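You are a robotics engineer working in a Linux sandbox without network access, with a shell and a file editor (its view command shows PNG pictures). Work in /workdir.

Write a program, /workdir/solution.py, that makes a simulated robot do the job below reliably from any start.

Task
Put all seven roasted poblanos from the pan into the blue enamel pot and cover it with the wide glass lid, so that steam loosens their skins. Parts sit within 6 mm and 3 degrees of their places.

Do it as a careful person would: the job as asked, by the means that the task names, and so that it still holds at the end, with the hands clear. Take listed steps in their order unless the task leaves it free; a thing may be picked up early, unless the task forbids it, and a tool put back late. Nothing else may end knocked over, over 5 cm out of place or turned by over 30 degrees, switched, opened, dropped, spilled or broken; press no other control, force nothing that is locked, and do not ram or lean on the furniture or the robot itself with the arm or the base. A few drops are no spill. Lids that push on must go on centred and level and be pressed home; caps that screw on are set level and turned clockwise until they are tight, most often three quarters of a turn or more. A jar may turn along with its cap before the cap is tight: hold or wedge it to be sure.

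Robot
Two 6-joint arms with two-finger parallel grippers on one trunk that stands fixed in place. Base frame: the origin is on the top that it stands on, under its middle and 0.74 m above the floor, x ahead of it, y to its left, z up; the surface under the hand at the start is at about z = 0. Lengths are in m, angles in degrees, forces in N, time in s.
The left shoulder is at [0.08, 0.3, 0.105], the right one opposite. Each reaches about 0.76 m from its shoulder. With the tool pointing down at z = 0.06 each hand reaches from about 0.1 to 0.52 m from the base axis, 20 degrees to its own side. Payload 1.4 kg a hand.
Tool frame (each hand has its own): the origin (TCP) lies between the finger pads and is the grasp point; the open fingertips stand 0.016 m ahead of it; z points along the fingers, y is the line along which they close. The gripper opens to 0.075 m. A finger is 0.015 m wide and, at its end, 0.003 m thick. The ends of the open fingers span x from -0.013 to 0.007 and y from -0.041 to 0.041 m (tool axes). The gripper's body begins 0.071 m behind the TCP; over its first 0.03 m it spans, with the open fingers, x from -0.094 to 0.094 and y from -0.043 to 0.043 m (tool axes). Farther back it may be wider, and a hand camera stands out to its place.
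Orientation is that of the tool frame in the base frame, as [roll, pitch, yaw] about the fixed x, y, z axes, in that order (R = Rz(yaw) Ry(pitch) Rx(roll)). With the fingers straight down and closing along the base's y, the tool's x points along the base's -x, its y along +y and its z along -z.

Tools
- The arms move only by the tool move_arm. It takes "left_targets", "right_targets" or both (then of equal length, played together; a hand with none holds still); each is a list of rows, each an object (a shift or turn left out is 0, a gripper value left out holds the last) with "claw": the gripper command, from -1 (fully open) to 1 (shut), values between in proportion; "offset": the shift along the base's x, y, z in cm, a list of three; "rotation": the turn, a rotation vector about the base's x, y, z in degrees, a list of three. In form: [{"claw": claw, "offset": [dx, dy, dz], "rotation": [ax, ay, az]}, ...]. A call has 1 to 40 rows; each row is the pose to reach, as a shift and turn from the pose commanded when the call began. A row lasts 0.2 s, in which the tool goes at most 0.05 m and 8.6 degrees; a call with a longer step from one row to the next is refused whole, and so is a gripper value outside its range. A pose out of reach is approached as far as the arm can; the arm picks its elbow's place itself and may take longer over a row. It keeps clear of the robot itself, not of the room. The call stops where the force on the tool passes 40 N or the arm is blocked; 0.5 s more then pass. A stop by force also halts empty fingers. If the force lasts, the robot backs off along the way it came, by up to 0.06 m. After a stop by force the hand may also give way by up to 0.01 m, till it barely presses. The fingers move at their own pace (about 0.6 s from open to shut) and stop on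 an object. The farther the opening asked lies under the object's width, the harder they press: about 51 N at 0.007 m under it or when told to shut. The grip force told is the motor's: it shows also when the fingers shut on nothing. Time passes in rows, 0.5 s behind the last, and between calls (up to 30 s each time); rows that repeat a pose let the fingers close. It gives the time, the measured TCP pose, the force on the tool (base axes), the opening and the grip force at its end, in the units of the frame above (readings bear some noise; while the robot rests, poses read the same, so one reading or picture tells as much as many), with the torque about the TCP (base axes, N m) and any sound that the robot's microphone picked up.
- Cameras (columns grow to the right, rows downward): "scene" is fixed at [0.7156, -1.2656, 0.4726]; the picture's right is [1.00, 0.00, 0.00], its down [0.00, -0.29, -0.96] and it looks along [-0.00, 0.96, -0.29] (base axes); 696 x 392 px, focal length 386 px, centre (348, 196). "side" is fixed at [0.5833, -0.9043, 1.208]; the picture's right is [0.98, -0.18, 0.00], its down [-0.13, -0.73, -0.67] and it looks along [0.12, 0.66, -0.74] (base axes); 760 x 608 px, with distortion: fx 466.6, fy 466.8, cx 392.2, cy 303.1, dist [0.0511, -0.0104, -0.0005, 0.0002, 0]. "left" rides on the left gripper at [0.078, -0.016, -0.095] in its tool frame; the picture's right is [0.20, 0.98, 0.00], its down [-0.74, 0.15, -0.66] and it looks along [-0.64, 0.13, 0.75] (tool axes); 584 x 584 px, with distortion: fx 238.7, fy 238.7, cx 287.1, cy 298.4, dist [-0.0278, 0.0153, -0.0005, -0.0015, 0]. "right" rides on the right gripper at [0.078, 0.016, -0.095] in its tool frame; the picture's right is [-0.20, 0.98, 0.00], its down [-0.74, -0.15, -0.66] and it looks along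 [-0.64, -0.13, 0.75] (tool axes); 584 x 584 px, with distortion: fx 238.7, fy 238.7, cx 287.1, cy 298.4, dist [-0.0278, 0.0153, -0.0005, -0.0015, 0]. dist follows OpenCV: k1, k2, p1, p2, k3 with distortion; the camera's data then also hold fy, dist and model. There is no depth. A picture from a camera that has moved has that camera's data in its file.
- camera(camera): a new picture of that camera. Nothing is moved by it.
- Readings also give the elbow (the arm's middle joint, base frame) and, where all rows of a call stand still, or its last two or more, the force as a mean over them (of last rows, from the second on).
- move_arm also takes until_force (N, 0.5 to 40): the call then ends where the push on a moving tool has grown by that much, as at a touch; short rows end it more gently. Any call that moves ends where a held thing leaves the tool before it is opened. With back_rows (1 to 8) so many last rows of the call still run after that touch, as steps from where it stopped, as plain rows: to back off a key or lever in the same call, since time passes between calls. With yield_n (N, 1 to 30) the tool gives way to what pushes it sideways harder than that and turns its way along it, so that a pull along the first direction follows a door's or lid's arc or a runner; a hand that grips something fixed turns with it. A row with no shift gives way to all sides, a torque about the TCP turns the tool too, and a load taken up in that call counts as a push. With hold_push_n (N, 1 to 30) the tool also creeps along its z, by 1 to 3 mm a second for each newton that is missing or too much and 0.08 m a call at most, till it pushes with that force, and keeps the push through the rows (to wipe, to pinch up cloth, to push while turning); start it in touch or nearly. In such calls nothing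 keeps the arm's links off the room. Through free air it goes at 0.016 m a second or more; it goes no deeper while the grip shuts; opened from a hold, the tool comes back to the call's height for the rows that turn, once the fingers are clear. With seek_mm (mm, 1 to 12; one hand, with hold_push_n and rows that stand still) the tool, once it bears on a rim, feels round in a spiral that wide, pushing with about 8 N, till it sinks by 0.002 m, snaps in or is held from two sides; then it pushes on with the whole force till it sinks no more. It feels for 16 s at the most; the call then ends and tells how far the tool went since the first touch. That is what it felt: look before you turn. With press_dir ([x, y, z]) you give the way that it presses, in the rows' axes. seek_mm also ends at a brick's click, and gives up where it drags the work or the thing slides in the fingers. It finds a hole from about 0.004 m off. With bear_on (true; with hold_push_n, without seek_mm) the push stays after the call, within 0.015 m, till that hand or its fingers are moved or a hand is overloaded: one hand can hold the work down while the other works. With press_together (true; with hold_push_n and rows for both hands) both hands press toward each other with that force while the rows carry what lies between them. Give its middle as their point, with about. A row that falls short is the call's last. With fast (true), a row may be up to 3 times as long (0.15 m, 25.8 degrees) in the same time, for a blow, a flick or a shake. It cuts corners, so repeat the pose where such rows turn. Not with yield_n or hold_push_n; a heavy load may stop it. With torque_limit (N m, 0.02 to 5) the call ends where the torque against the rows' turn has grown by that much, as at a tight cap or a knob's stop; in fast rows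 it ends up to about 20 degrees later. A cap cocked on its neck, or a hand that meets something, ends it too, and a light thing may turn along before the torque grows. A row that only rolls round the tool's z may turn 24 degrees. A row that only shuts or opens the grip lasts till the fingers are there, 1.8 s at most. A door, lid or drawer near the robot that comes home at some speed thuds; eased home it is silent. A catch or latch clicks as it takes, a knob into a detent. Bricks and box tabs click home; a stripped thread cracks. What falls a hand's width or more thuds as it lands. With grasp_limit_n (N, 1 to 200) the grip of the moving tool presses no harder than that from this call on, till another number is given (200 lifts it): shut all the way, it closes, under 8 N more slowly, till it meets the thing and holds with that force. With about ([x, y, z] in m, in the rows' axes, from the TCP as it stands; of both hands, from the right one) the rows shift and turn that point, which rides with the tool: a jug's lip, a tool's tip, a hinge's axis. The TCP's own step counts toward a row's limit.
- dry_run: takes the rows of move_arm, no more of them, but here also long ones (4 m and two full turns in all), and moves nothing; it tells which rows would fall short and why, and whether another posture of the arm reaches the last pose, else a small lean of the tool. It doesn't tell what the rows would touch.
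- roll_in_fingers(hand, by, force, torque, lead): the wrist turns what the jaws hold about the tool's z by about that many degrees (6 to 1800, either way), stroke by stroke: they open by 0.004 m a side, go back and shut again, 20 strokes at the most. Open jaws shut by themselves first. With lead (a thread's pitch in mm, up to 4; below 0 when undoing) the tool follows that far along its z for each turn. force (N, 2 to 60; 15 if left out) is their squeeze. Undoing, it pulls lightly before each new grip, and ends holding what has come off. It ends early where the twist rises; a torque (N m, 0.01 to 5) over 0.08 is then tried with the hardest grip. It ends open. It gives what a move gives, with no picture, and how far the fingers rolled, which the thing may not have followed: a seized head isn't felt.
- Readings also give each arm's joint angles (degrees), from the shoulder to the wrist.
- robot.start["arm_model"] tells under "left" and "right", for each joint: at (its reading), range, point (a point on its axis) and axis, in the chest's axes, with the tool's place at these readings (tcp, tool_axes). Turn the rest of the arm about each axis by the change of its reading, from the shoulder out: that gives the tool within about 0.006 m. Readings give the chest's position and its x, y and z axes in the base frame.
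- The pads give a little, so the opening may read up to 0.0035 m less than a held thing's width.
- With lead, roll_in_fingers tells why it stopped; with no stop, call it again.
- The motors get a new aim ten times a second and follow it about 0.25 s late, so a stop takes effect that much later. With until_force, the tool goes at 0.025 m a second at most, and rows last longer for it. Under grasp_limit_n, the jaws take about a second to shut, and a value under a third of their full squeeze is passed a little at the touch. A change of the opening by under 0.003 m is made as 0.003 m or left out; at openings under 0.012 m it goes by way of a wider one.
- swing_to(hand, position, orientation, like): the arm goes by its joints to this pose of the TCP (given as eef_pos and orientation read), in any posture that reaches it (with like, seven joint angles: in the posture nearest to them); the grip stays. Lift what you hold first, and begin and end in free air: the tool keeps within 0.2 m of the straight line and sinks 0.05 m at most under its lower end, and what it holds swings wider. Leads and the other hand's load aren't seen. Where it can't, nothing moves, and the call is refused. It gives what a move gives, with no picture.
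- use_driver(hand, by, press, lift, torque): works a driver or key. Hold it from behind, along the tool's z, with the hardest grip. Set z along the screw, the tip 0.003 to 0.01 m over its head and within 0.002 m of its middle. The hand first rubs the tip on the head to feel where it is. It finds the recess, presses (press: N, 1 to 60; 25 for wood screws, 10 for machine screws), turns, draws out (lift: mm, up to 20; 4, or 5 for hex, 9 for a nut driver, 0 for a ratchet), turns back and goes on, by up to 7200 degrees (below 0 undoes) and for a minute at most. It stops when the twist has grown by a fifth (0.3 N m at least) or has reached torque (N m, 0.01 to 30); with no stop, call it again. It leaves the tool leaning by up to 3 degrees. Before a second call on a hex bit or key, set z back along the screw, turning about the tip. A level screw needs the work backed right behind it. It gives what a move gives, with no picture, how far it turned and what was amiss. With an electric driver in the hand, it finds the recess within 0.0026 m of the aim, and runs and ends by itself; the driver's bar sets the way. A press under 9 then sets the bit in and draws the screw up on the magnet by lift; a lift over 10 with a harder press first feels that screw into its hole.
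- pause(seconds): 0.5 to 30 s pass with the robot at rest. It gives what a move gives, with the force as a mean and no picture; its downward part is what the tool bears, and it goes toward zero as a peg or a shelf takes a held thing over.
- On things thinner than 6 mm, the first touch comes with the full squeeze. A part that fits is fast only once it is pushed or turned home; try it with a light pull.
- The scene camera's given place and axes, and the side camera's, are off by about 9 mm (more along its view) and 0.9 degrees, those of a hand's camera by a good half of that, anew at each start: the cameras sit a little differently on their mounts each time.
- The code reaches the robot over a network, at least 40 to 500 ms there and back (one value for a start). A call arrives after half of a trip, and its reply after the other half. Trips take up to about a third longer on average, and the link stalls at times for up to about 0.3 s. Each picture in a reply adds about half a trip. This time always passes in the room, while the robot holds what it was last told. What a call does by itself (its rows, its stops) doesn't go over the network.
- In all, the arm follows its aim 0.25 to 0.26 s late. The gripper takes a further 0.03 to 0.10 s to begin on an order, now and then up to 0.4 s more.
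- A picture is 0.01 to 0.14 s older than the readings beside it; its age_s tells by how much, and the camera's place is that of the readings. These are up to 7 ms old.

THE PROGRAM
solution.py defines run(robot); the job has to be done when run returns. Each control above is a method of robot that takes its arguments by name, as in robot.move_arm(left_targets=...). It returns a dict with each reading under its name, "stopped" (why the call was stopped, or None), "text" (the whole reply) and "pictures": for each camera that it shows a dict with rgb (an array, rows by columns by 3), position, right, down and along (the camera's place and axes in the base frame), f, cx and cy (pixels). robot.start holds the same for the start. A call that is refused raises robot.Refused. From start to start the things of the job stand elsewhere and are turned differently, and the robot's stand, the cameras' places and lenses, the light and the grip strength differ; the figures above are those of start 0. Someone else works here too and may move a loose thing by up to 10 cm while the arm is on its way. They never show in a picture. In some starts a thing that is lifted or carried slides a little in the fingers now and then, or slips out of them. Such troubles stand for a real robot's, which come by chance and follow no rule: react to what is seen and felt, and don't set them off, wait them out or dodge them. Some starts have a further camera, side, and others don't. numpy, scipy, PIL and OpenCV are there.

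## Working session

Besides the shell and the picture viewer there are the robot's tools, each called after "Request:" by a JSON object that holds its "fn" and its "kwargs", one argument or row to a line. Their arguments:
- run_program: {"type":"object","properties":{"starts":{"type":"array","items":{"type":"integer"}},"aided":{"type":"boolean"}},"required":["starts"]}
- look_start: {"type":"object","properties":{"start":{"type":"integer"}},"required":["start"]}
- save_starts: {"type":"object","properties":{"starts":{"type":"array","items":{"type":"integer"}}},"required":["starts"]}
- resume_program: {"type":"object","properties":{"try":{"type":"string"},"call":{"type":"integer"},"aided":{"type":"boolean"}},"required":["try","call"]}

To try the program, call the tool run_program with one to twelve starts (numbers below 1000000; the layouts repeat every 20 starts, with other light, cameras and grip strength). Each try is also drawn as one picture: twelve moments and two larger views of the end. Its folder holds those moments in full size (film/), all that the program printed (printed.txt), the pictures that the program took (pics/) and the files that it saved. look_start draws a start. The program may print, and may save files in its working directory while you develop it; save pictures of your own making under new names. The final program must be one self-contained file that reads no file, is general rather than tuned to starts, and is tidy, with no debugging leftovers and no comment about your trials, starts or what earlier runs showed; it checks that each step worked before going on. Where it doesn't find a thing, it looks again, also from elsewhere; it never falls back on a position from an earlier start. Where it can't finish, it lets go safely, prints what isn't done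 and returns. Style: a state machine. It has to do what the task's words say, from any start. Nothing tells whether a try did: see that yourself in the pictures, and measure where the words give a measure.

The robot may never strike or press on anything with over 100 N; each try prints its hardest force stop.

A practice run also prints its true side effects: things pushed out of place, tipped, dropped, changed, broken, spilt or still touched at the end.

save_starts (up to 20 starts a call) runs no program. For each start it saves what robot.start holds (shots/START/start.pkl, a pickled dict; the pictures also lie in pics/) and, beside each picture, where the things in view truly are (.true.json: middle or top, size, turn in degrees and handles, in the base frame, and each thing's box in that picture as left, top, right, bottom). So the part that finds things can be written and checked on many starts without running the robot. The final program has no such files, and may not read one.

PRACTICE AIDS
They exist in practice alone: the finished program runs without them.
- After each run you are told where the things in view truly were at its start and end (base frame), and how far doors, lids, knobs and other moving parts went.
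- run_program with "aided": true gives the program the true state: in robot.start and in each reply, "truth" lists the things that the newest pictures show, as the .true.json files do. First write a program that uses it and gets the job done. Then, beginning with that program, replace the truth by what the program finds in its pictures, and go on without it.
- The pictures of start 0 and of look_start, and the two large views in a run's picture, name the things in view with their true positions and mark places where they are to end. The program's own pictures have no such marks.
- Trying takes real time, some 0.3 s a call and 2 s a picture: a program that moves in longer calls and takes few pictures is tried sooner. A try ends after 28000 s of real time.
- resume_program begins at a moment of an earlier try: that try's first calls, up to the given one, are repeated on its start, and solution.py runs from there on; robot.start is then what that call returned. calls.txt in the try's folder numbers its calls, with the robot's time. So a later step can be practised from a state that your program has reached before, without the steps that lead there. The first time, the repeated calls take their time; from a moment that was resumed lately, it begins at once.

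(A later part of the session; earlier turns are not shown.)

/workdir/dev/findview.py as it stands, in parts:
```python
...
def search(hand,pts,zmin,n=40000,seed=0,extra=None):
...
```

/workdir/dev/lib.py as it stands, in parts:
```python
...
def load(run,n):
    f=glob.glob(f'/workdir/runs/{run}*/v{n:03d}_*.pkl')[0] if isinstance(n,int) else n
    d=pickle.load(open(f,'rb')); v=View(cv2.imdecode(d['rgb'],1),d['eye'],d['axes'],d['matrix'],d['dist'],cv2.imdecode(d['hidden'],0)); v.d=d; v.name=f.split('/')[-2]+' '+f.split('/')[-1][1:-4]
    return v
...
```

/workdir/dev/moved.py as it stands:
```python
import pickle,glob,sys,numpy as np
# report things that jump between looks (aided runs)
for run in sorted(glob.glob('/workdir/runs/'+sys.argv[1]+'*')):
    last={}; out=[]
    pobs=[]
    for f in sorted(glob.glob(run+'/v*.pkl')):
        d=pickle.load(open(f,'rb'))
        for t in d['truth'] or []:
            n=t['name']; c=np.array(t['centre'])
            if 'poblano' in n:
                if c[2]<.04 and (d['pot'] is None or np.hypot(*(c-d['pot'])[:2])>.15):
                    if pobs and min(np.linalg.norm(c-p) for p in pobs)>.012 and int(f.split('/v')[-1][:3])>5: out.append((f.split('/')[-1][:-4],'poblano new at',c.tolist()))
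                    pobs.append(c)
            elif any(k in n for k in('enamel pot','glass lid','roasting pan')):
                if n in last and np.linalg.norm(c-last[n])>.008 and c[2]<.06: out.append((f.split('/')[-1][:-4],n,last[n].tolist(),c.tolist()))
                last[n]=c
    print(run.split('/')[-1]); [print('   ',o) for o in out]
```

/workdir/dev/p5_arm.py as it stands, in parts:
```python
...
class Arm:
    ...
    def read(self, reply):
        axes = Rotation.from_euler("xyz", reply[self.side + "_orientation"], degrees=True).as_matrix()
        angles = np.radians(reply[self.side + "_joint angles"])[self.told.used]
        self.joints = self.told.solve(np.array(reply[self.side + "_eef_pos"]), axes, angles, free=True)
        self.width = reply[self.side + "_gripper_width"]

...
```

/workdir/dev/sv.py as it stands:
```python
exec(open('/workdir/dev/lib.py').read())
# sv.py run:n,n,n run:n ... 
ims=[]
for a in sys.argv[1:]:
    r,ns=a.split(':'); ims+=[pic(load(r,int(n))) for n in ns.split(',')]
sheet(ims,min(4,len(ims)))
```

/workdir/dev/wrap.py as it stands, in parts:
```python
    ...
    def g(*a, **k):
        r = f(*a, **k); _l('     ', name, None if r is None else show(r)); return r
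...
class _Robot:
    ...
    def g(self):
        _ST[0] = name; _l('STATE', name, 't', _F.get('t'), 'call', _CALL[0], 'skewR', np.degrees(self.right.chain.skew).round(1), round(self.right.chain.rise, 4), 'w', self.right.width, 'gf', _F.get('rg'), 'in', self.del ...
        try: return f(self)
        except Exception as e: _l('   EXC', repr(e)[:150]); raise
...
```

Request:
{"fn": "run_program", "kwargs": {
  "starts": [24,25,29,30,32,34,35,36,37,38,39,43],
  "aided": true
}}

```text
start 24: the program ran to its end; ended at 417 s after 205 calls; force stops 0; side effects: none; picture: runs/010_start24/film.png
truly, at the start (base frame, m): blue enamel pot middle [0.343, 0.08, 0.055], turned 168.0 degrees; roasted poblano middle [0.494, -0.213, 0.021], turned -161.0 degrees; roasted poblano middle [0.419, -0.191, 0.021], turned 8.0 degrees; roasted poblano middle [0.338, -0.199, 0.021], turned -164.0 degrees; roasted poblano middle [0.259, -0.191, 0.021], turned -174.0 degrees; roasted poblano middle [0.45, -0.336, 0.021], turned 23.0 degrees; roasted poblano middle [0.363, -0.343, 0.021], turned -175.0 degrees; roasted poblano middle [0.282, -0.321, 0.021], turned 18.0 degrees; wide glass lid middle [0.387, 0.433, 0.03], turned 89.0 degrees; roasting pan middle [0.372, -0.266, 0.007], turned 85.0 degrees; mill spindle middle [0.255, -0.498, 0.098], turned 90.0 degrees; spindle block middle [0.255, -0.52, 0.019], turned 90.0 degrees; clay dish middle [0.11, -0.505, 0.019], turned 90.0 degrees; nylon bush middle [0.195, -0.602, 0.012], turned 90.0 degrees; feed worm middle [0.205, -0.665, 0.017], turned 90.0 degrees; corn husk tamale middle [0.301, 0.152, -0.284], turned 90.0 degrees
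truly, at the end (base frame, m): blue enamel pot middle [0.343, 0.08, 0.055], turned 168.0 degrees; roasted poblano middle [0.419, 0.026, 0.027], turned -168.0 degrees; roasted poblano middle [0.419, 0.091, 0.021], turned 88.0 degrees; roasted poblano middle [0.381, 0.142, 0.021], turned -29.0 degrees; roasted poblano middle [0.272, 0.052, 0.021], turned 33.0 degrees; roasted poblano middle [0.341, 0.049, 0.021], turned 85.0 degrees; roasted poblano middle [0.292, 0.117, 0.021], turned -119.0 degrees; roasted poblano middle [0.323, 0.168, 0.021], turned -67.0 degrees; wide glass lid middle [0.342, 0.08, 0.132], turned 28.0 degrees; roasting pan middle [0.372, -0.266, 0.007], turned 85.0 degrees; mill spindle middle [0.255, -0.498, 0.098], turned 90.0 degrees
stop: lift_lid row 5 (left hand): the held thing left th
{'find_pot': 1, 'approach': 9, 'survey': 4, 'find_lid': 2, 'take_lid': 2, 'recover_lid': 1, 'seat_lid': 1} in 7 covered True t 416.4

start 25: the program ran to its end; ended at 347 s after 191 calls; force stops 0; side effects: none; picture: runs/010_start25/film.png
truly, at the start (base frame, m): blue enamel pot middle [0.35, 0.08, 0.055], turned 165.0 degrees; roasted poblano middle [0.488, -0.191, 0.021], turned -155.0 degrees; roasted poblano middle [0.412, -0.175, 0.021], turned 13.0 degrees; roasted poblano middle [0.332, -0.191, 0.021], turned -158.0 degrees; roasted poblano middle [0.252, -0.191, 0.021], turned -168.0 degrees; roasted poblano middle [0.456, -0.317, 0.021], turned 28.0 degrees; roasted poblano middle [0.37, -0.333, 0.021], turned -169.0 degrees; roasted poblano middle [0.287, -0.318, 0.021], turned 23.0 degrees; wide glass lid middle [0.374, 0.427, 0.03], turned 89.0 degrees; roasting pan middle [0.371, -0.255, 0.007], turned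 90.0 degrees; mill spindle middle [0.255, -0.498, 0.098], turned 90.0 degrees; spindle block middle [0.255, -0.52, 0.019], turned 90.0 degrees; clay dish middle [0.11, -0.505, 0.019], turned 90.0 degrees; nylon bush middle [0.195, -0.602, 0.012], turned 90.0 degrees; wing nut middle [0.275, -0.65, 0.01], turned -170.0 degrees; feed worm middle [0.205, -0.665, 0.017], turned 90.0 degrees
truly, at the end (base frame, m): blue enamel pot middle [0.35, 0.08, 0.055], turned 165.0 degrees; roasted poblano middle [0.444, 0.123, 0.022], turned 88.0 degrees; roasted poblano middle [0.282, 0.03, 0.021], turned 35.0 degrees; roasted poblano middle [0.332, 0.06, 0.021], turned -126.0 degrees; roasted poblano middle [0.349, -0.002, 0.025], turned 157.0 degrees; roasted poblano middle [0.408, 0.06, 0.021], turned -110.0 degrees; roasted poblano middle [0.395, 0.143, 0.021], turned -5.0 degrees; roasted poblano middle [0.32, 0.121, 0.021], turned 57.0 degrees; wide glass lid middle [0.35, 0.08, 0.132], turned 29.0 degrees; roasting pan middle [0.371, -0.255, 0.007], turned 90.0 degrees; mill spindle middle [0.255, -0.498, 0.098], turned 90.0 degrees
{'find_pot': 1, 'approach': 9, 'survey': 4, 'find_lid': 1, 'take_lid': 1, 'seat_lid': 1} in 7 covered True t 346.9

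start 29: the program ran to its end; ended at 451 s after 235 calls; force stops 0; side effects: none; picture: runs/010_start29/film.png
truly, at the start (base frame, m): blue enamel pot middle [0.4, -0.02, 0.055], turned 165.0 degrees; roasted poblano middle [0.541, -0.293, 0.021], turned -156.0 degrees; roasted poblano middle [0.465, -0.277, 0.021], turned 13.0 degrees; roasted poblano middle [0.385, -0.292, 0.021], turned -159.0 degrees; roasted poblano middle [0.305, -0.292, 0.021], turned -169.0 degrees; roasted poblano middle [0.508, -0.419, 0.021], turned 28.0 degrees; roasted poblano middle [0.422, -0.434, 0.021], turned -170.0 degrees; roasted poblano middle [0.339, -0.419, 0.021], turned 23.0 degrees; wide glass lid middle [0.437, 0.326, 0.03], turned 95.0 degrees; roasting pan middle [0.424, -0.357, 0.007], turned 90.0 degrees; mill spindle middle [0.305, -0.598, 0.098], turned 90.0 degrees; spindle block middle [0.305, -0.62, 0.019], turned 90.0 degrees; crank washer middle [0.305, -0.648, 0.039], turned 90.0 degrees; clay dish middle [0.16, -0.605, 0.019], turned 90.0 degrees; slotted divider middle [0.369, 0.27, -0.31], turned 90.0 degrees; slotted divider middle [0.333, 0.27, -0.31], turned 90.0 degrees
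truly, at the end (base frame, m): blue enamel pot middle [0.4, -0.019, 0.055], turned 165.0 degrees; roasted poblano middle [0.316, -0.041, 0.021], turned 33.0 degrees; roasted poblano middle [0.378, -0.051, 0.021], turned 23.0 degrees; roasted poblano middle [0.441, 0.025, 0.021], turned -49.0 degrees; roasted poblano middle [0.499, -0.018, 0.026], turned 180.0 degrees; roasted poblano middle [0.399, 0.072, 0.016], turned 127.0 degrees; roasted poblano middle [0.44, -0.064, 0.021], turned -165.0 degrees; roasted poblano middle [0.359, 0.016, 0.03], turned -86.0 degrees; wide glass lid middle [0.4, -0.019, 0.132], turned 50.0 degrees; roasting pan middle [0.417, -0.362, 0.007], turned 91.0 degrees; mill spindle middle [0.305, -0.598, 0.098], turned 90.0 degrees; spindle block middle [0.305, -0.62, 0.019], turned 90.0 degrees; crank washer middle [0.305, -0.648, 0.039], turned 90.0 degrees; clay dish middle [0.16, -0.605, 0.019], turned 90.0 degrees
stop: carry row 13 (right hand): the held thing left 
{'find_pot': 3, 'approach': 14, 'survey': 7, 'recover': 2, 'find_lid': 1, 'take_lid': 1, 'seat_lid': 1} in 7 covered True t 451.1

start 30: the program ran to its end; ended at 429 s after 221 calls; force stops 0; side effects: none; picture: runs/010_start30/film.png
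truly, at the start (base frame, m): blue enamel pot middle [0.26, 0.036, 0.055], turned 6.0 degrees; roasted poblano middle [0.483, -0.238, 0.021], turned -156.0 degrees; roasted poblano middle [0.407, -0.222, 0.021], turned 12.0 degrees; roasted poblano middle [0.326, -0.236, 0.021], turned -159.0 degrees; roasted poblano middle [0.247, -0.235, 0.021], turned -169.0 degrees; roasted poblano middle [0.449, -0.364, 0.021], turned 27.0 degrees; roasted poblano middle [0.362, -0.378, 0.021], turned -170.0 degrees; roasted poblano middle [0.28, -0.362, 0.021], turned 22.0 degrees; wide glass lid middle [0.405, 0.371, 0.03], turned 92.0 degrees; roasting pan middle [0.365, -0.301, 0.007], turned 89.0 degrees; mill spindle middle [0.255, -0.548, 0.098], turned 90.0 degrees; spindle block middle [0.255, -0.57, 0.019], turned 90.0 degrees; crank washer middle [0.255, -0.598, 0.039], turned 90.0 degrees; clay dish middle [0.11, -0.555, 0.019], turned 90.0 degrees; nylon bush middle [0.195, -0.652, 0.012], turned 90.0 degrees; wing nut middle [0.275, -0.7, 0.01], turned -170.0 degrees
truly, at the end (base frame, m): blue enamel pot middle [0.26, 0.036, 0.055], turned 6.0 degrees; roasted poblano middle [0.201, 0.002, 0.032], turned -52.0 degrees; roasted poblano middle [0.336, 0.002, 0.021], turned 45.0 degrees; roasted poblano middle [0.19, 0.067, 0.021], turned -57.0 degrees; roasted poblano middle [0.349, 0.078, 0.021], turned -141.0 degrees; roasted poblano middle [0.281, 0.088, 0.021], turned 162.0 degrees; roasted poblano middle [0.253, 0.009, 0.021], turned -99.0 degrees; roasted poblano middle [0.256, -0.049, 0.021], turned -112.0 degrees; wide glass lid middle [0.26, 0.037, 0.132], turned 31.0 degrees; roasting pan middle [0.365, -0.301, 0.007], turned 89.0 degrees; mill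 spindle middle [0.255, -0.548, 0.098], turned 90.0 degrees
{'find_pot': 1, 'approach': 9, 'survey': 4, 'find_lid': 1, 'take_lid': 1, 'seat_lid': 1} in 7 covered True t 428.1

start 32: the program ran to its end; ended at 377 s after 195 calls; force stops 0; side effects: none; picture: runs/010_start32/film.png
truly, at the start (base frame, m): blue enamel pot middle [0.337, 0.084, 0.055], turned 169.0 degrees; roasted poblano middle [0.497, -0.194, 0.021], turned -154.0 degrees; roasted poblano middle [0.421, -0.181, 0.021], turned 14.0 degrees; roasted poblano middle [0.341, -0.198, 0.021], turned -157.0 degrees; roasted poblano middle [0.262, -0.2, 0.021], turned -167.0 degrees; roasted poblano middle [0.468, -0.322, 0.021], turned 29.0 degrees; roasted poblano middle [0.382, -0.339, 0.021], turned -168.0 degrees; roasted poblano middle [0.299, -0.326, 0.021], turned 24.0 degrees; wide glass lid middle [0.364, 0.423, 0.03], turned 94.0 degrees; roasting pan middle [0.382, -0.261, 0.007], turned 91.0 degrees; mill spindle middle [0.255, -0.498, 0.098], turned 90.0 degrees; spindle block middle [0.255, -0.52, 0.019], turned 90.0 degrees; crank washer middle [0.255, -0.548, 0.039], turned 90.0 degrees; clay dish middle [0.11, -0.505, 0.019], turned 90.0 degrees; nylon bush middle [0.195, -0.602, 0.012], turned 90.0 degrees; wing nut middle [0.275, -0.65, 0.01], turned -170.0 degrees
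truly, at the end (base frame, m): blue enamel pot middle [0.337, 0.084, 0.055], turned 169.0 degrees; roasted poblano middle [0.342, 0.194, 0.025], turned -97.0 degrees; roasted poblano middle [0.291, 0.135, 0.021], turned -124.0 degrees; roasted poblano middle [0.371, 0.092, 0.021], turned -58.0 degrees; roasted poblano middle [0.432, 0.075, 0.021], turned -177.0 degrees; roasted poblano middle [0.351, 0.027, 0.021], turned 149.0 degrees; roasted poblano middle [0.27, 0.067, 0.021], turned -108.0 degrees; roasted poblano middle [0.388, 0.151, 0.021], turned 129.0 degrees; wide glass lid middle [0.336, 0.084, 0.132], turned 24.0 degrees; roasting pan middle [0.382, -0.261, 0.007], turned 91.0 degrees; mill spindle middle [0.255, -0.498, 0.098], turned 90.0 degrees; spindle block middle [0.255, -0.52, 0.019], turned 90.0 degrees; crank washer middle [0.255, -0.548, 0.039], turned 90.0 degrees; clay dish middle [0.11, -0.505, 0.019], turned 90.0 degrees
{'find_pot': 1, 'approach': 10, 'survey': 6, 'find_lid': 2, 'take_lid': 2, 'seat_lid': 1} in 7 covered True t 376.6

start 34: the program ran to its end; ended at 403 s after 219 calls; force stops 0; side effects: none; picture: runs/010_start34/film.png
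truly, at the start (base frame, m): blue enamel pot middle [0.35, 0.08, 0.055], turned 165.0 degrees; roasted poblano middle [0.497, -0.205, 0.021], turned -158.0 degrees; roasted poblano middle [0.422, -0.186, 0.021], turned 10.0 degrees; roasted poblano middle [0.341, -0.197, 0.021], turned -161.0 degrees; roasted poblano middle [0.262, -0.193, 0.021], turned -171.0 degrees; roasted poblano middle [0.459, -0.33, 0.021], turned 25.0 degrees; roasted poblano middle [0.372, -0.341, 0.021], turned -172.0 degrees; roasted poblano middle [0.29, -0.321, 0.021], turned 20.0 degrees; wide glass lid middle [0.401, 0.422, 0.03], turned 86.0 degrees; roasting pan middle [0.377, -0.263, 0.007], turned 87.0 degrees; mill spindle middle [0.255, -0.498, 0.098], turned 90.0 degrees; spindle block middle [0.255, -0.52, 0.019], turned 90.0 degrees; crank washer middle [0.255, -0.548, 0.039], turned 90.0 degrees; clay dish middle [0.11, -0.505, 0.019], turned 90.0 degrees; nylon bush middle [0.195, -0.602, 0.012], turned 90.0 degrees; wing nut middle [0.275, -0.65, 0.01], turned -170.0 degrees
truly, at the end (base frame, m): blue enamel pot middle [0.35, 0.08, 0.055], turned 165.0 degrees; roasted poblano middle [0.286, 0.017, 0.027], turned -4.0 degrees; roasted poblano middle [0.327, 0.173, 0.021], turned -72.0 degrees; roasted poblano middle [0.27, 0.105, 0.021], turned -131.0 degrees; roasted poblano middle [0.365, 0.005, 0.021], turned 112.0 degrees; roasted poblano middle [0.385, 0.145, 0.021], turned -51.0 degrees; roasted poblano middle [0.414, 0.084, 0.021], turned 72.0 degrees; roasted poblano middle [0.354, 0.051, 0.021], turned 82.0 degrees; wide glass lid middle [0.349, 0.079, 0.132], turned 30.0 degrees; roasting pan middle [0.377, -0.263, 0.007], turned 87.0 degrees; mill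 spindle middle [0.255, -0.498, 0.098], turned 90.0 degrees
stop: carry row 5 (right hand): the held thing left t
{'find_pot': 2, 'approach': 12, 'survey': 7, 'recover': 1, 'find_lid': 1, 'take_lid': 1, 'seat_lid': 1} in 7 covered True t 402.8

start 35: the program ran to its end; ended at 450 s after 221 calls; force stops 0; side effects: none; picture: runs/010_start35/film.png
truly, at the start (base frame, m): blue enamel pot middle [0.302, 0.087, 0.055], turned 171.0 degrees; roasted poblano middle [0.487, -0.202, 0.021], turned -156.0 degrees; roasted poblano middle [0.411, -0.186, 0.021], turned 12.0 degrees; roasted poblano middle [0.331, -0.2, 0.021], turned -159.0 degrees; roasted poblano middle [0.251, -0.198, 0.021], turned -169.0 degrees; roasted poblano middle [0.453, -0.328, 0.021], turned 27.0 degrees; roasted poblano middle [0.366, -0.342, 0.021], turned -170.0 degrees; roasted poblano middle [0.283, -0.325, 0.021], turned 22.0 degrees; wide glass lid middle [0.42, 0.43, 0.03], turned -2.0 degrees; roasting pan middle [0.369, -0.265, 0.007], turned 89.0 degrees; mill spindle middle [0.255, -0.498, 0.098], turned 90.0 degrees; spindle block middle [0.255, -0.52, 0.019], turned 90.0 degrees; clay dish middle [0.11, -0.505, 0.019], turned 90.0 degrees; nylon bush middle [0.195, -0.602, 0.012], turned 90.0 degrees; feed worm middle [0.205, -0.665, 0.017], turned 90.0 degrees; corn husk tamale middle [0.301, 0.152, -0.284], turned 90.0 degrees
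truly, at the end (base frame, m): blue enamel pot middle [0.305, 0.088, 0.055], turned 170.0 degrees; roasted poblano middle [0.243, 0.034, 0.021], turned 81.0 degrees; roasted poblano middle [0.288, 0.171, 0.021], turned -77.0 degrees; roasted poblano middle [0.293, 0.058, 0.021], turned -97.0 degrees; roasted poblano middle [0.395, 0.133, 0.021], turned -159.0 degrees; roasted poblano middle [0.367, 0.051, 0.021], turned -158.0 degrees; roasted poblano middle [0.245, 0.121, 0.021], turned -121.0 degrees; roasted poblano middle [0.347, 0.141, 0.021], turned -179.0 degrees; wide glass lid middle [0.304, 0.087, 0.132], turned -63.0 degrees; roasting pan middle [0.369, -0.264, 0.007], turned 89.0 degrees; mill spindle middle [0.255, -0.498, 0.098], turned 90.0 degrees
{'find_pot': 1, 'approach': 11, 'survey': 4, 'find_lid': 1, 'take_lid': 1, 'seat_lid': 1} in 7 covered True t 449.3

start 36: the program ran to its end; ended at 398 s after 203 calls; force stops 0; side effects: none; picture: runs/010_start36/film.png
truly, at the start (base frame, m): blue enamel pot middle [0.258, -0.005, 0.055], turned 175.0 degrees; roasted poblano middle [0.492, -0.279, 0.021], turned -154.0 degrees; roasted poblano middle [0.415, -0.265, 0.021], turned 14.0 degrees; roasted poblano middle [0.336, -0.282, 0.021], turned -157.0 degrees; roasted poblano middle [0.256, -0.284, 0.021], turned -167.0 degrees; roasted poblano middle [0.463, -0.406, 0.021], turned 29.0 degrees; roasted poblano middle [0.376, -0.423, 0.021], turned -168.0 degrees; roasted poblano middle [0.293, -0.41, 0.021], turned 24.0 degrees; wide glass lid middle [0.365, 0.323, 0.03], turned 95.0 degrees; roasting pan middle [0.377, -0.346, 0.007], turned 91.0 degrees; mill spindle middle [0.255, -0.598, 0.098], turned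 90.0 degrees; spindle block middle [0.255, -0.62, 0.019], turned 90.0 degrees; crank washer middle [0.255, -0.648, 0.039], turned 90.0 degrees; slotted divider middle [0.319, 0.27, -0.31], turned 90.0 degrees; clay dish middle [0.11, -0.605, 0.019], turned 90.0 degrees; slotted divider middle [0.283, 0.27, -0.31], turned 90.0 degrees
truly, at the end (base frame, m): blue enamel pot middle [0.258, -0.005, 0.055], turned 175.0 degrees; roasted poblano middle [0.199, -0.054, 0.021], turned 89.0 degrees; roasted poblano middle [0.245, 0.053, 0.021], turned 53.0 degrees; roasted poblano middle [0.248, -0.033, 0.021], turned -101.0 degrees; roasted poblano middle [0.333, -0.034, 0.021], turned 47.0 degrees; roasted poblano middle [0.285, -0.089, 0.021], turned 125.0 degrees; roasted poblano middle [0.315, 0.049, 0.021], turned 79.0 degrees; roasted poblano middle [0.211, 0.015, 0.021], turned 95.0 degrees; wide glass lid middle [0.259, -0.004, 0.132], turned 32.0 degrees; roasting pan middle [0.377, -0.346, 0.007], turned 91.0 degrees; mill spindle middle [0.255, -0.598, 0.098], turned 90.0 degrees
{'find_pot': 1, 'approach': 10, 'survey': 5, 'find_lid': 1, 'take_lid': 1, 'seat_lid': 1} in 7 covered True t 397.2

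start 37: the program ran to its end; ended at 445 s after 232 calls; force stops 0; side effects: none; picture: runs/010_start37/film.png
truly, at the start (base frame, m): blue enamel pot middle [0.4, 0.13, 0.055], turned 165.0 degrees; roasted poblano middle [0.55, -0.155, 0.021], turned -159.0 degrees; roasted poblano middle [0.475, -0.135, 0.021], turned 9.0 degrees; roasted poblano middle [0.394, -0.145, 0.021], turned -162.0 degrees; roasted poblano middle [0.315, -0.14, 0.021], turned -172.0 degrees; roasted poblano middle [0.51, -0.279, 0.021], turned 24.0 degrees; roasted poblano middle [0.423, -0.289, 0.021], turned -173.0 degrees; roasted poblano middle [0.341, -0.269, 0.021], turned 19.0 degrees; wide glass lid middle [0.477, 0.489, 0.03], turned 0.0 degrees; roasting pan middle [0.43, -0.212, 0.007], turned 86.0 degrees; mill spindle middle [0.305, -0.448, 0.098], turned 90.0 degrees; spindle block middle [0.305, -0.47, 0.019], turned 90.0 degrees; crank washer middle [0.305, -0.498, 0.039], turned 90.0 degrees; clay dish middle [0.16, -0.455, 0.019], turned 90.0 degrees; nylon bush middle [0.245, -0.552, 0.012], turned 90.0 degrees; wing nut middle [0.325, -0.6, 0.01], turned -170.0 degrees
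truly, at the end (base frame, m): blue enamel pot middle [0.401, 0.129, 0.055], turned 165.0 degrees; roasted poblano middle [0.475, 0.099, 0.032], turned 141.0 degrees; roasted poblano middle [0.346, 0.175, 0.021], turned -134.0 degrees; roasted poblano middle [0.451, 0.217, 0.021], turned -127.0 degrees; roasted poblano middle [0.418, 0.069, 0.021], turned 177.0 degrees; roasted poblano middle [0.445, 0.142, 0.021], turned -65.0 degrees; roasted poblano middle [0.355, 0.106, 0.021], turned -96.0 degrees; roasted poblano middle [0.405, 0.199, 0.021], turned -155.0 degrees; wide glass lid middle [0.399, 0.129, 0.132], turned -50.0 degrees; roasting pan middle [0.43, -0.212, 0.007], turned 86.0 degrees; mill spindle middle [0.305, -0.448, 0.098], turned 90.0 degrees
{'find_pot': 1, 'approach': 12, 'survey': 5, 'find_lid': 1, 'take_lid': 1, 'seat_lid': 1} in 7 covered True t 444.4

start 38: the program ran to its end; ended at 382 s after 199 calls; force stops 0; side effects: none; picture: runs/010_start38/film.png
truly, at the start (base frame, m): blue enamel pot middle [0.38, 0.135, 0.055], turned 168.0 degrees; roasted poblano middle [0.558, -0.145, 0.021], turned -155.0 degrees; roasted poblano middle [0.481, -0.13, 0.021], turned 13.0 degrees; roasted poblano middle [0.401, -0.146, 0.021], turned -158.0 degrees; roasted poblano middle [0.322, -0.146, 0.021], turned -168.0 degrees; roasted poblano middle [0.526, -0.272, 0.021], turned 28.0 degrees; roasted poblano middle [0.44, -0.288, 0.021], turned -169.0 degrees; roasted poblano middle [0.357, -0.273, 0.021], turned 23.0 degrees; wide glass lid middle [0.425, 0.461, 0.03], turned 90.0 degrees; roasting pan middle [0.441, -0.21, 0.007], turned 90.0 degrees; mill spindle middle [0.305, -0.448, 0.098], turned 90.0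 degrees; spindle block middle [0.305, -0.47, 0.019], turned 90.0 degrees; crank washer middle [0.305, -0.498, 0.039], turned 90.0 degrees; clay dish middle [0.16, -0.455, 0.019], turned 90.0 degrees; nylon bush middle [0.245, -0.552, 0.012], turned 90.0 degrees; wing nut middle [0.325, -0.6, 0.01], turned -170.0 degrees
truly, at the end (base frame, m): blue enamel pot middle [0.38, 0.135, 0.055], turned 168.0 degrees; roasted poblano middle [0.38, 0.197, 0.033], turned 14.0 degrees; roasted poblano middle [0.449, 0.101, 0.021], turned 73.0 degrees; roasted poblano middle [0.441, 0.159, 0.021], turned -55.0 degrees; roasted poblano middle [0.329, 0.098, 0.03], turned 0.0 degrees; roasted poblano middle [0.38, 0.08, 0.021], turned -174.0 degrees; roasted poblano middle [0.433, 0.214, 0.021], turned -62.0 degrees; roasted poblano middle [0.332, 0.148, 0.021], turned 70.0 degrees; wide glass lid middle [0.38, 0.134, 0.132], turned 34.0 degrees; roasting pan middle [0.441, -0.21, 0.007], turned 90.0 degrees; mill spindle middle [0.305, -0.448, 0.098], turned 90.0 degrees
{'find_pot': 1, 'approach': 11, 'survey': 6, 'find_lid': 1, 'take_lid': 1, 'seat_lid': 1} in 7 covered True t 381.4

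start 39: the program ran to its end; ended at 434 s after 195 calls; force stops 0; side effects: none; picture: runs/010_start39/film.png
truly, at the start (base frame, m): blue enamel pot middle [0.388, 0.134, 0.055], turned -174.0 degrees; roasted poblano middle [0.541, -0.137, 0.021], turned -153.0 degrees; roasted poblano middle [0.464, -0.125, 0.021], turned 15.0 degrees; roasted poblano middle [0.385, -0.144, 0.021], turned -156.0 degrees; roasted poblano middle [0.306, -0.148, 0.021], turned -166.0 degrees; roasted poblano middle [0.515, -0.265, 0.021], turned 30.0 degrees; roasted poblano middle [0.429, -0.284, 0.021], turned -167.0 degrees; roasted poblano middle [0.345, -0.273, 0.021], turned 25.0 degrees; wide glass lid middle [0.428, 0.488, 0.03], turned -163.0 degrees; roasting pan middle [0.427, -0.207, 0.007], turned 93.0 degrees; mill spindle middle [0.305, -0.448, 0.098], turned 90.0 degrees; spindle block middle [0.305, -0.47, 0.019], turned 90.0 degrees; crank washer middle [0.305, -0.498, 0.039], turned 90.0 degrees; clay dish middle [0.16, -0.455, 0.019], turned 90.0 degrees; nylon bush middle [0.245, -0.552, 0.012], turned 90.0 degrees; wing nut middle [0.325, -0.6, 0.01], turned -170.0 degrees
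truly, at the end (base frame, m): blue enamel pot middle [0.389, 0.133, 0.055], turned -175.0 degrees; roasted poblano middle [0.389, 0.232, 0.045], turned -15.0 degrees; roasted poblano middle [0.462, 0.099, 0.034], turned 94.0 degrees; roasted poblano middle [0.447, 0.203, 0.021], turned -67.0 degrees; roasted poblano middle [0.365, 0.177, 0.021], turned 59.0 degrees; roasted poblano middle [0.397, 0.067, 0.021], turned 170.0 degrees; roasted poblano middle [0.334, 0.119, 0.021], turned -101.0 degrees; roasted poblano middle [0.457, 0.153, 0.021], turned 112.0 degrees; wide glass lid middle [0.387, 0.133, 0.132], turned 142.0 degrees; roasting pan middle [0.427, -0.207, 0.007], turned 93.0 degrees; mill spindle middle [0.305, -0.448, 0.098], turned 90.0 degrees
{'find_pot': 1, 'approach': 11, 'survey': 6, 'find_lid': 1, 'take_lid': 1, 'seat_lid': 1} in 7 covered True t 433.5

start 43: the program ran to its end; ended at 439 s after 190 calls; force stops 0; side effects: none; picture: runs/010_start43/film.png
truly, at the start (base frame, m): blue enamel pot middle [0.286, 0.088, 0.055], turned 180.0 degrees; roasted poblano middle [0.452, -0.197, 0.021], turned -156.0 degrees; roasted poblano middle [0.376, -0.182, 0.021], turned 13.0 degrees; roasted poblano middle [0.296, -0.197, 0.021], turned -159.0 degrees; roasted poblano middle [0.216, -0.197, 0.021], turned -169.0 degrees; roasted poblano middle [0.42, -0.323, 0.021], turned 28.0 degrees; roasted poblano middle [0.333, -0.339, 0.021], turned -170.0 degrees; roasted poblano middle [0.251, -0.323, 0.021], turned 23.0 degrees; wide glass lid middle [0.331, 0.428, 0.03], turned 86.0 degrees; roasting pan middle [0.335, -0.261, 0.007], turned 90.0 degrees; mill spindle middle [0.205, -0.498, 0.098], turned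 90.0 degrees; spindle block middle [0.205, -0.52, 0.019], turned 90.0 degrees; crank washer middle [0.205, -0.548, 0.039], turned 90.0 degrees; wing nut middle [0.225, -0.65, 0.01], turned -170.0 degrees; clay dish middle [0.06, -0.505, 0.019], turned 90.0 degrees; nylon bush middle [0.145, -0.602, 0.012], turned 90.0 degrees
truly, at the end (base frame, m): blue enamel pot middle [0.286, 0.088, 0.055], turned 180.0 degrees; roasted poblano middle [0.37, 0.101, 0.029], turned 53.0 degrees; roasted poblano middle [0.352, 0.048, 0.021], turned 44.0 degrees; roasted poblano middle [0.273, 0.113, 0.021], turned -58.0 degrees; roasted poblano middle [0.241, 0.145, 0.024], turned 23.0 degrees; roasted poblano middle [0.277, 0.05, 0.021], turned 70.0 degrees; roasted poblano middle [0.319, 0.165, 0.021], turned 174.0 degrees; roasted poblano middle [0.192, 0.047, 0.025], turned 5.0 degrees; wide glass lid middle [0.287, 0.087, 0.132], turned 18.0 degrees; roasting pan middle [0.336, -0.261, 0.007], turned 90.0 degrees; mill spindle middle [0.205, -0.498, 0.098], turned 90.0 degrees
{'find_pot': 1, 'approach': 10, 'survey': 5, 'find_lid': 1, 'take_lid': 1, 'seat_lid': 1} in 7 covered True t 437.7
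```

```bash
cd /workdir/dev; python summ.py 010; python moved.py 010 | grep -B1 "^ "
```

```text
010_start24 find_pot s G499/5.4(r-3) z43 G487/5.0(r-3) z35 G493/5.1(r-3) z61 G499/6.8(r-2) z66 G496/7.1(r-3) z78 G496/5.1(r-2) z81 G496/5.8(r-3) z70 s s s watch_pot find_lid take_lid <<row 5 (left hand): the held thing left the tool; the >> recover_lid find_lid take_lid watch_pot seat_lid R R R R R check_cover R
010_start25 find_pot s G493/6.0(r-1) z44 G499/6.1(r-2) z37 F15! G486/6.2(r-1) z68 G488/4.7(r-1) z68 G524/5.7(r-1) z73 F14! G495/5.9(r-1) z90 G495/5.2(r-1) z81 s s s watch_pot find_lid take_lid watch_pot seat_lid R R R check_cover R
010_start29 find_pot s G486/6.1(r-0) z45 G493/5.7(r-1) z31 G493/4.9(r-1) <<row 13 (right hand): the held thing left the tool; th>> (thud) recover find_pot s G500/7.3(r-2) z52 G489/4.6(r-2) z55 regrasp(r-2) recover find_pot s G498/4.9(r+0) z72 s G489/4.8(r-0) z82 G518/8.3(r+1) z86 s s s watch_pot find_lid take_lid watch_pot seat_lid R R R check_cover R
010_start30 find_pot s G500/6.7(r+1) z30 G500/6.4(r+2) z51 F15! G496/7.1(r+2) z52 G496/5.7(r+0) z49 F15! G500/8.4(r+1) z89 F14! G477/8.6(r+2) z70 G488/10.1(r+2) z66 s s s watch_pot find_lid take_lid watch_pot seat_lid R R R R R check_cover R
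010_start32 find_pot s G497/5.3(r-0) z37 G490/5.9(r-0) z52 G493/5.3(r+1) z36 G497/5.3(r-0) z53 G497/7.7(r+2) z61 G497/7.3(r-0) z85 s s G490/5.8(r+1) z65 s s s watch_pot find_lid take_lid find_lid take_lid watch_pot seat_lid R R R check_cover R
010_start34 find_pot s G500/7.3(r-3) z42 F13! G500/7.2(r-2) z35 G496/6.3(r-2) z55 G495/7.0(r-2) z68 G500/5.9(r-2) z91 G498/5.6(r-2) z72 s s F14! G485/4.4(r-2) <<row 5 (right hand): the held thing left the tool; the>> recover find_pot s F15! G474/8.4(r-2) z92 s s s watch_pot find_lid take_lid watch_pot seat_lid R R R R check_cover R
010_start35 find_pot s F15! G498/5.4(r-0) z34 G496/7.5(r-0) z34 G496/5.3(r-0) z58 G498/5.8(r-0) z64 G498/8.1(r-0) z76 regrasp(r-7) F14! regrasp(r-1) F13! G496/6.2(r-0) z85 G493/5.5(r-0) z80 s s s watch_pot find_lid take_lid watch_pot seat_lid R R R R R check_cover R
010_start36 find_pot s G498/6.3(r-0) z35 G491/5.2(r-0) z55 G502/8.0(r-1) z54 G491/5.8(r-0) z55 G500/5.1(r-0) z65 G493/5.6(r-1) z80 s G491/4.6(r-0) z90 s s s watch_pot find_lid take_lid watch_pot seat_lid R R R R R R check_cover R
010_start37 find_pot s G493/5.0(r-2) z54 G498/6.1(r-4) z48 G498/7.0(r-2) z76 F13! G475/7.7(r-2) z71 regrasp(r-9) regrasp(r-3) G500/6.9(r-2) z84 s G498/5.9(r-3) z85 G496/6.4(r-4) z86 s s s watch_pot find_lid take_lid watch_pot seat_lid R R R R R R check_cover R
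010_start38 find_pot s G490/4.0(r+1) z47 G496/5.6(r+2) z42 G493/5.6(r+1) z68 G496/4.9(r+0) z76 G517/4.0(r+0) z87 s G496/5.8(r-0) z77 s G496/5.6(r+2) z82 s s s watch_pot find_lid take_lid watch_pot seat_lid R R R R check_cover R
010_start39 find_pot s G496/5.9(r-2) z54 G496/6.1(r-1) z50 G492/5.1(r-1) z74 G474/8.4(r-2) z80 G498/6.2(r-2) z84 s G496/5.4(r-2) z84 s G494/5.5(r-3) z98 s s s watch_pot find_lid take_lid watch_pot seat_lid R R R R R check_cover R
010_start43 find_pot s G496/6.2(r+0) z57 G486/4.9(r+0) z37 G493/6.8(r-0) z40 G495/5.6(r-2) z58 F17! G491/7.9(r-2) z70 G496/5.7(r-1) z78 s G496/7.6(r-2) z82 s s s watch_pot find_lid take_lid watch_pot seat_lid R R R R check_cover R
010_start29
    ('v015_find_pot', 'poblano new at', [0.498, -0.271, 0.017])
    ('v043_carry', 'roasting pan', [0.424, -0.357, 0.007], [0.417, -0.362, 0.007])
--
010_start32
    ('v040_take_lid', 'wide glass lid', [0.364, 0.423, 0.03], [0.284, 0.435, 0.03])
010_start34
    ('v033_find_pot', 'poblano new at', [0.283, -0.205, 0.021])
```

```bash
cd /workdir/dev && grep -n -B22 -A6 "STATE recover " ../runs/010_start29/dev.log | cut -c1-220 | sed -n '31,62p'; python sv.py 010_start29:15,16,30,31,32,33,41,42
```

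```text
150-      find_pot (array([ 0.4004, -0.0167,  0.0032,  0.0044,  0.0038]), 0.85)
151-      handle_direction -7
152-STATE release t 207.2 call 111 skewR [-1.1  2.2  2.1] -0.0016 w 0.0472 gf 7.0 in 3
153-   move r ok goal [ 0.441 -0.067  0.055] err [ 1.1  1.3 12.6] lean 0 roll -106 w 0.047 F [1.0, 0.8, 0.6] call 113
154-   move r ok goal [ 0.441 -0.067  0.188] err [ 1.6 -2.  -3.5] lean 15 roll -105 w 0.0631 F [0.7, -0.2, -3.2] call 115
155-STATE inspect_pot t 223.7 call 115 skewR [-1.1  2.2  2.1] -0.0016 w 0.0631 gf 0.2 in 4
156-   move r ok goal [ 0.366 -0.046  0.188] err [ 1.1 -1.1  3.1] lean 13 roll -88 w 0.075 F [4.8, 3.9, 3.0] call 116
157-   look 24 right
158-      find_pot (array([ 0.407 , -0.0151,  0.    ,  0.0069, -0.0239]), 1.0)
159-      handle_direction -15
160-STATE approach t 225.5 call 117 skewR [-0.8  2.   1.9] -0.0016 w 0.075 gf 0.2 in 4
161-   move r ok goal [ 0.499 -0.269  0.105] err [-0.1  3.5  1.6] lean 5 roll -63 w 0.075 F [-7.7, -1.5, -3.0] call 118
162-   look 25 right
163-      find_poblanos (0.500 -0.272 70 m0.71) (0.548 -0.296 290 m0.66)
164-   move r ok goal [ 0.493 -0.266  0.067] err [-1.2  0.6 -1.9] lean 0 roll -63 w 0.075 F [0.1, 0.7, 2.4] call 120
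165-   look 26 right
166-      find_poblanos (0.500 -0.268 70 m0.68) (0.540 -0.300 345 m0.58)
167-STATE grasp t 231.3 call 121 skewR [-0.8  2.   1.9] -0.0016 w 0.075 gf 0.1 in 4
168-   move r ok goal [ 0.501 -0.265  0.05 ] err [-0.7  0.2 -0.2] lean 0 roll -63 w 0.075 F [-8.0, -0.8, -1.2] call 122
169-   move r ok goal [ 0.501 -0.265  0.043] err [-0.   0.3 -0.8] lean 0 roll -63 w 0.075 F [-1.3, 0.5, 1.4] call 123
170-   move r ok goal [ 0.501 -0.265  0.036] err [0.1 0.4 4.5] lean 0 roll -63 w 0.075 F [7.9, 2.9, 3.5] call 124
171-   move r ok goal [ 0.501 -0.265  0.029] err [ 0.2 -0.   9.2] lean 0 roll -63 w 0.0749 F [0.7, 1.2, 8.4] call 125
172:STATE recover t 240.1 call 126 skewR [-0.8  2.   1.9] -0.0016 w 0.0749 gf 0.0 in 4
173-   move r ok goal [ 0.501 -0.265  0.185] err [0.  3.2 2.7] lean 18 roll -63 w 0.075 F [-0.2, -0.8, -2.4] call 127
174-STATE find_pot t 243.7 call 128 skewR [-0.8  2.   1.9] -0.0016 w 0.075 gf 0.0 in 4
175-   move r ok goal [ 0.286 -0.117  0.297] err [ 0.7 -1.3 -0.3] lean 31 roll -17 w 0.075 F [3.3, 1.2, 4.2] call 129
176-   look 27 right
177-      find_pot (array([ 0.4051, -0.0207, -0.0009, -0.0081, -0.0017]), 0.86)
178-      handle_direction -13
```

View /workdir/dev/v.png

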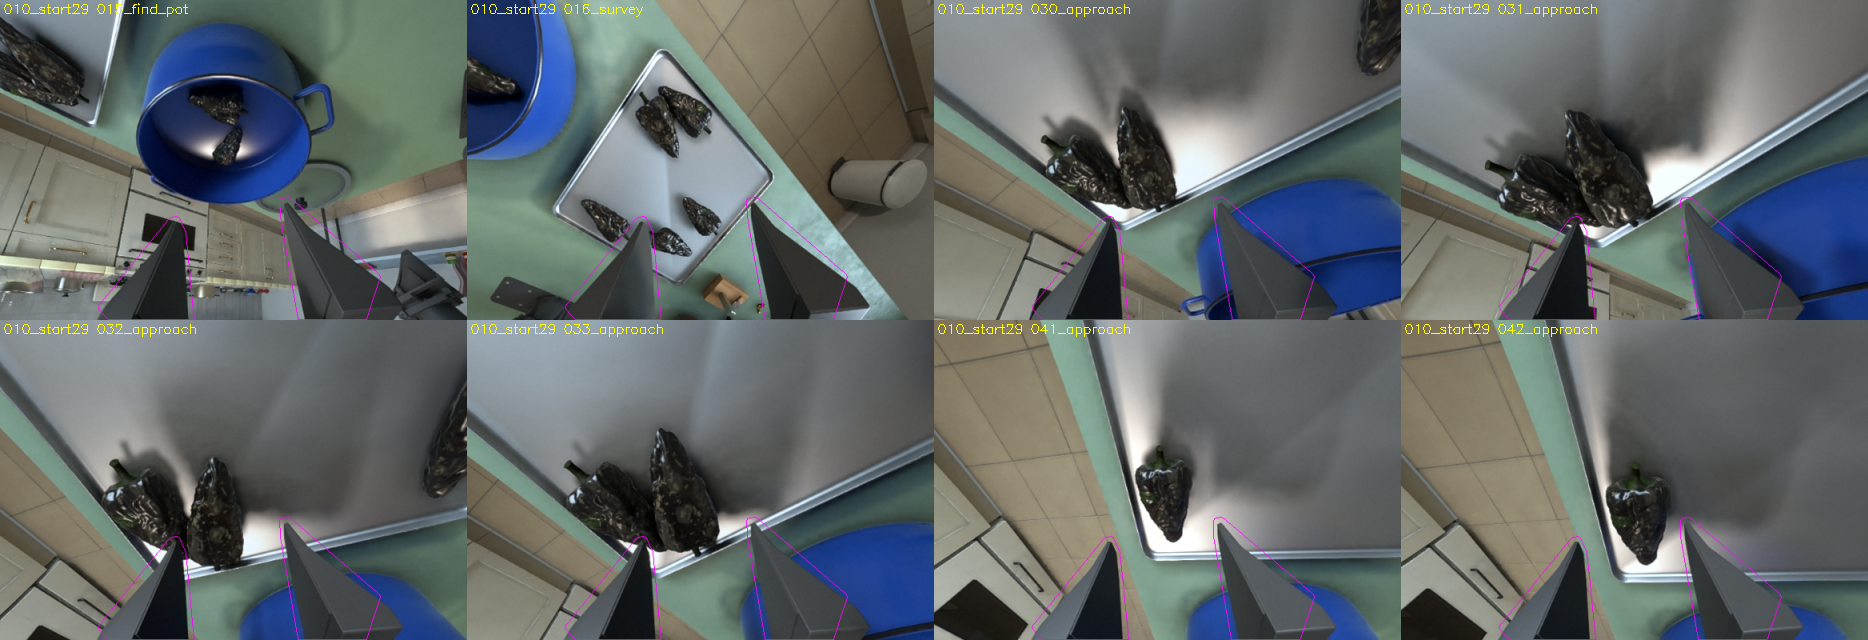

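```bash
cd /workdir/dev && cat > regr.py <<'EOF'
import re,glob,sys
for run in sorted(glob.glob('/workdir/runs/'+sys.argv[1]+'*')):
    L=open(run+'/dev.log').read().split('STATE ')
    for a,b in zip(L,L[1:]):
        if a.startswith('grasp') and (not b.startswith('carry') or len(sys.argv)>2):
            o=[]
            for l in a.split('\n'):
                m=re.search(r'goal \[(.*?)\] err \[(.*?)\].*F \[(.*?)\]',l)
                if m: g=[float(x) for x in m.group(1).split()]; o.append('%.0f%+.1f/F%.0f'%(g[2]*1e3,float(m.group(2).split()[2]),float(m.group(3).split(',')[2])))
            print(run.split('/')[-1],g[:2],' '.join(o),'->',b.split()[0])
EOF
python regr.py 010; python regr.py 009; python regr.py 010_start43 all; python - <<'EOF'
import json,glob
for t in json.load(open(glob.glob('/workdir/shots/0/pics/*scene.true.json')[0])):
    if isinstance(t,dict) and ('pan' in t['name'] or 'spindle' in t['name']): print(t)
import pickle,numpy as np
last=None
for f in sorted(glob.glob('/workdir/runs/010_start35/v*.pkl')):
    d=pickle.load(open(f,'rb'))
    for t in d['truth']:
        if 'enamel' in t['name'] and t['centre']!=last: print(f[-22:],t['centre'],t['yaw']); last=t['centre']
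EOF
```

```text
010_start29 [0.501, -0.265] 50-0.2/F-1 43-0.8/F1 36+4.5/F4 29+9.2/F8 -> recover
010_start35 [0.247, -0.212] 50-1.5/F3 43-0.4/F3 36-0.6/F2 29-0.2/F4 22+6.6/F10 100+0.5/F-3 -> approach
010_start35 [0.249, -0.216] 50-1.2/F2 43+0.8/F2 36+0.5/F2 29-0.2/F2 22+0.2/F1 15+0.7/F2 8+4.2/F7 1+10.7/F14 100-0.2/F-2 -> approach
010_start37 [0.308, -0.146] 50-0.6/F3 43-1.5/F2 36-2.1/F2 29-0.5/F5 22+6.1/F10 100+2.7/F-4 -> approach
010_start37 [0.31, -0.15] 50-1.1/F2 43+0.1/F2 36+0.2/F1 29-0.6/F2 22-0.2/F3 15-0.6/F3 8+4.3/F6 1+10.8/F12 100+2.1/F-3 -> approach
009_start11 [0.319, -0.199] 50+0.1/F2 43-0.3/F2 36-0.3/F2 29+0.6/F4 22+7.2/F10 100-2.0/F-2 -> approach
009_start11 [0.345, -0.317] 50+2.9/F1 43-0.9/F1 36-0.8/F2 29-1.0/F1 22-0.8/F2 15-1.2/F2 8+1.3/F5 1+8.0/F10 100-1.3/F-2 -> approach
010_start43 [0.333, -0.345] 50+0.9/F2 43-0.1/F2 36-0.7/F2 29-0.3/F2 22-0.8/F2 15+3.9/F6 8+10.5/F12 -> carry
010_start43 [0.419, -0.315] 50+0.9/F1 43+0.2/F2 36-0.2/F1 29+0.6/F2 22+0.7/F2 15+4.3/F6 8+10.8/F10 -> carry
010_start43 [0.298, -0.199] 50-0.4/F3 43+0.0/F2 36+0.2/F2 29+0.0/F2 22+0.4/F3 15+5.5/F7 -> carry
010_start43 [0.376, -0.175] 50+1.0/F2 43+0.6/F2 36+0.9/F2 29+0.8/F2 22+0.3/F2 15+6.6/F8 -> carry
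010_start43 [0.218, -0.205] 50+1.3/F1 43+0.7/F2 36+0.1/F2 29+0.4/F2 22+0.1/F1 15+4.9/F9 8+11.4/F17 -> carry
010_start43 [0.456, -0.197] 50+0.5/F3 43-0.9/F2 36-0.5/F2 29-1.0/F2 22-1.0/F1 15+2.3/F4 8+9.0/F10 -> carry
010_start43 [0.25, -0.322] 50-0.4/F2 43-0.2/F2 36-1.3/F2 29-1.4/F2 22-0.4/F4 15+6.1/F12 -> carry
5/v001_raise_hands.pkl [0.302, 0.087, 0.055] 171.0
5/v008_inspect_pot.pkl [0.305, 0.088, 0.055] 170.0
```

```bash
cd /workdir/dev && sed -n '/STATE carry/,/STATE approach/p' ../runs/010_start35/dev.log | head -16 | cut -c1-200; cat > potmv.py <<'EOF'
import pickle,glob,sys,numpy as np
for run in sorted(glob.glob('/workdir/runs/'+sys.argv[1]+'*')):
    last=None;o=[]
    for f in sorted(glob.glob(run+'/v*.pkl')):
        d=pickle.load(open(f,'rb'))
        for t in d['truth'] or []:
            if 'enamel' in t['name']:
                if last is not None and np.abs(np.subtract(t['centre'],last)).max()>.0015: o.append((f.split('/')[-1][:-4],np.round(np.subtract(t['centre'],last)*1e3).tolist()))
                last=t['centre']
    if o: print(run.split('/')[-1],o)
EOF
python potmv.py 00; python potmv.py 010; ls ../runs/010_start35/film; python - <<'EOF'
import json,glob
d=json.load(open(glob.glob('/workdir/shots/0/pics/*scene.true.json')[0]))
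d=d if isinstance(d,list) else [x for v in d.values() if isinstance(v,list) for x in v]
for t in d:
    if isinstance(t,dict) and ('pan' in t['name'] or 'spindle' in t['name']): print(t)
EOF
```

```text
STATE carry t 47.4 call 24 skewR [-0.3  1.6 -0.9] -0.0002 w 0.0498 gf 5.4 in 0
   move r ok goal [0.28  0.047 0.187] err [-2.8 -0.9 -0.1] lean 13 roll 85 w 0.0498 F [-3.7, -5.7, -4.1] call 25
   look 7 right
      find_pot (array([0.3032, 0.0888, 0.0065, 0.0057, 0.009 ]), 0.86)
      handle_direction None
STATE release t 53.0 call 26 skewR [-0.4  2.1 -0.4] -0.0002 w 0.0498 gf 5.5 in 0
   move r ok goal [0.335 0.128 0.034] err [-1.5 -1.5  7. ] lean 15 roll -1 w 0.0498 F [3.6, 5.9, 4.7] call 27
   move r ok goal [0.335 0.128 0.191] err [ 2.3  4.6 -6.4] lean 33 roll -1 w 0.0658 F [1.3, 2.2, -1.4] call 29
STATE inspect_pot t 66.9 call 29 skewR [-0.4  2.1 -0.4] -0.0002 w 0.0658 gf 0.1 in 1
   move r ok goal [0.281 0.05  0.191] err [-0.4 -0.5 -5.6] lean 18 roll -0 w 0.0748 F [3.4, 4.1, 2.0] call 30
   look 8 right
      find_pot (array([0.3047, 0.0863, 0.004 , 0.0134, 0.0009]), 0.83)
      handle_direction -10
STATE approach t 68.9 call 31 skewR [-0.2  2.4 -0.2] -0.0002 w 0.0748 gf 0.1 in 1
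STATE carry t 104.8 call 49 skewR [-0.2  2.4 -0.2] -0.0001 w 0.0496 gf 7.5 in 1
   move r ok goal [0.281 0.047 0.189] err [ 0.5  0.2 -0.6] lean 13 roll 84 w 0.0496 F [-4.3, -6.1, -4.0] call 50
007_start7 [('v008_inspect_pot', [2.0, 0.0, 0.0])]
010_start35 [('v008_inspect_pot', [3.0, 1.0, 0.0])]
00_0s.png
01_26s.png
02_47s.png
03_67s.png
04_95s.png
05_125s.png
06_161s.png
07_206s.png
08_257s.png
09_304s.png
10_380s.png
11_450s.png
{'name': 'mill spindle', 'centre': [0.255, -0.598, 0.098], 'size': [0.014, 0.014, 0.182], 'yaw': 90.0, 'tilt': 0, 'foot_top_z': [0.007, 0.189], 'box': [99, 236, 121, 312]}
{'name': 'spindle block', 'centre': [0.255, -0.62, 0.019], 'size': [0.1, 0.07, 0.037], 'yaw': 90.0, 'tilt': 0, 'foot_top_z': [0.0, 0.037], 'box': [75, 303, 142, 346]}
{'name': 'roasting pan', 'centre': [0.373, -0.364, 0.007], 'size': [0.3, 0.33, 0.014], 'yaw': 88.0, 'tilt': 0, 'foot_top_z': [0.0, 0.014], 'box': [120, 240, 286, 300]}
```

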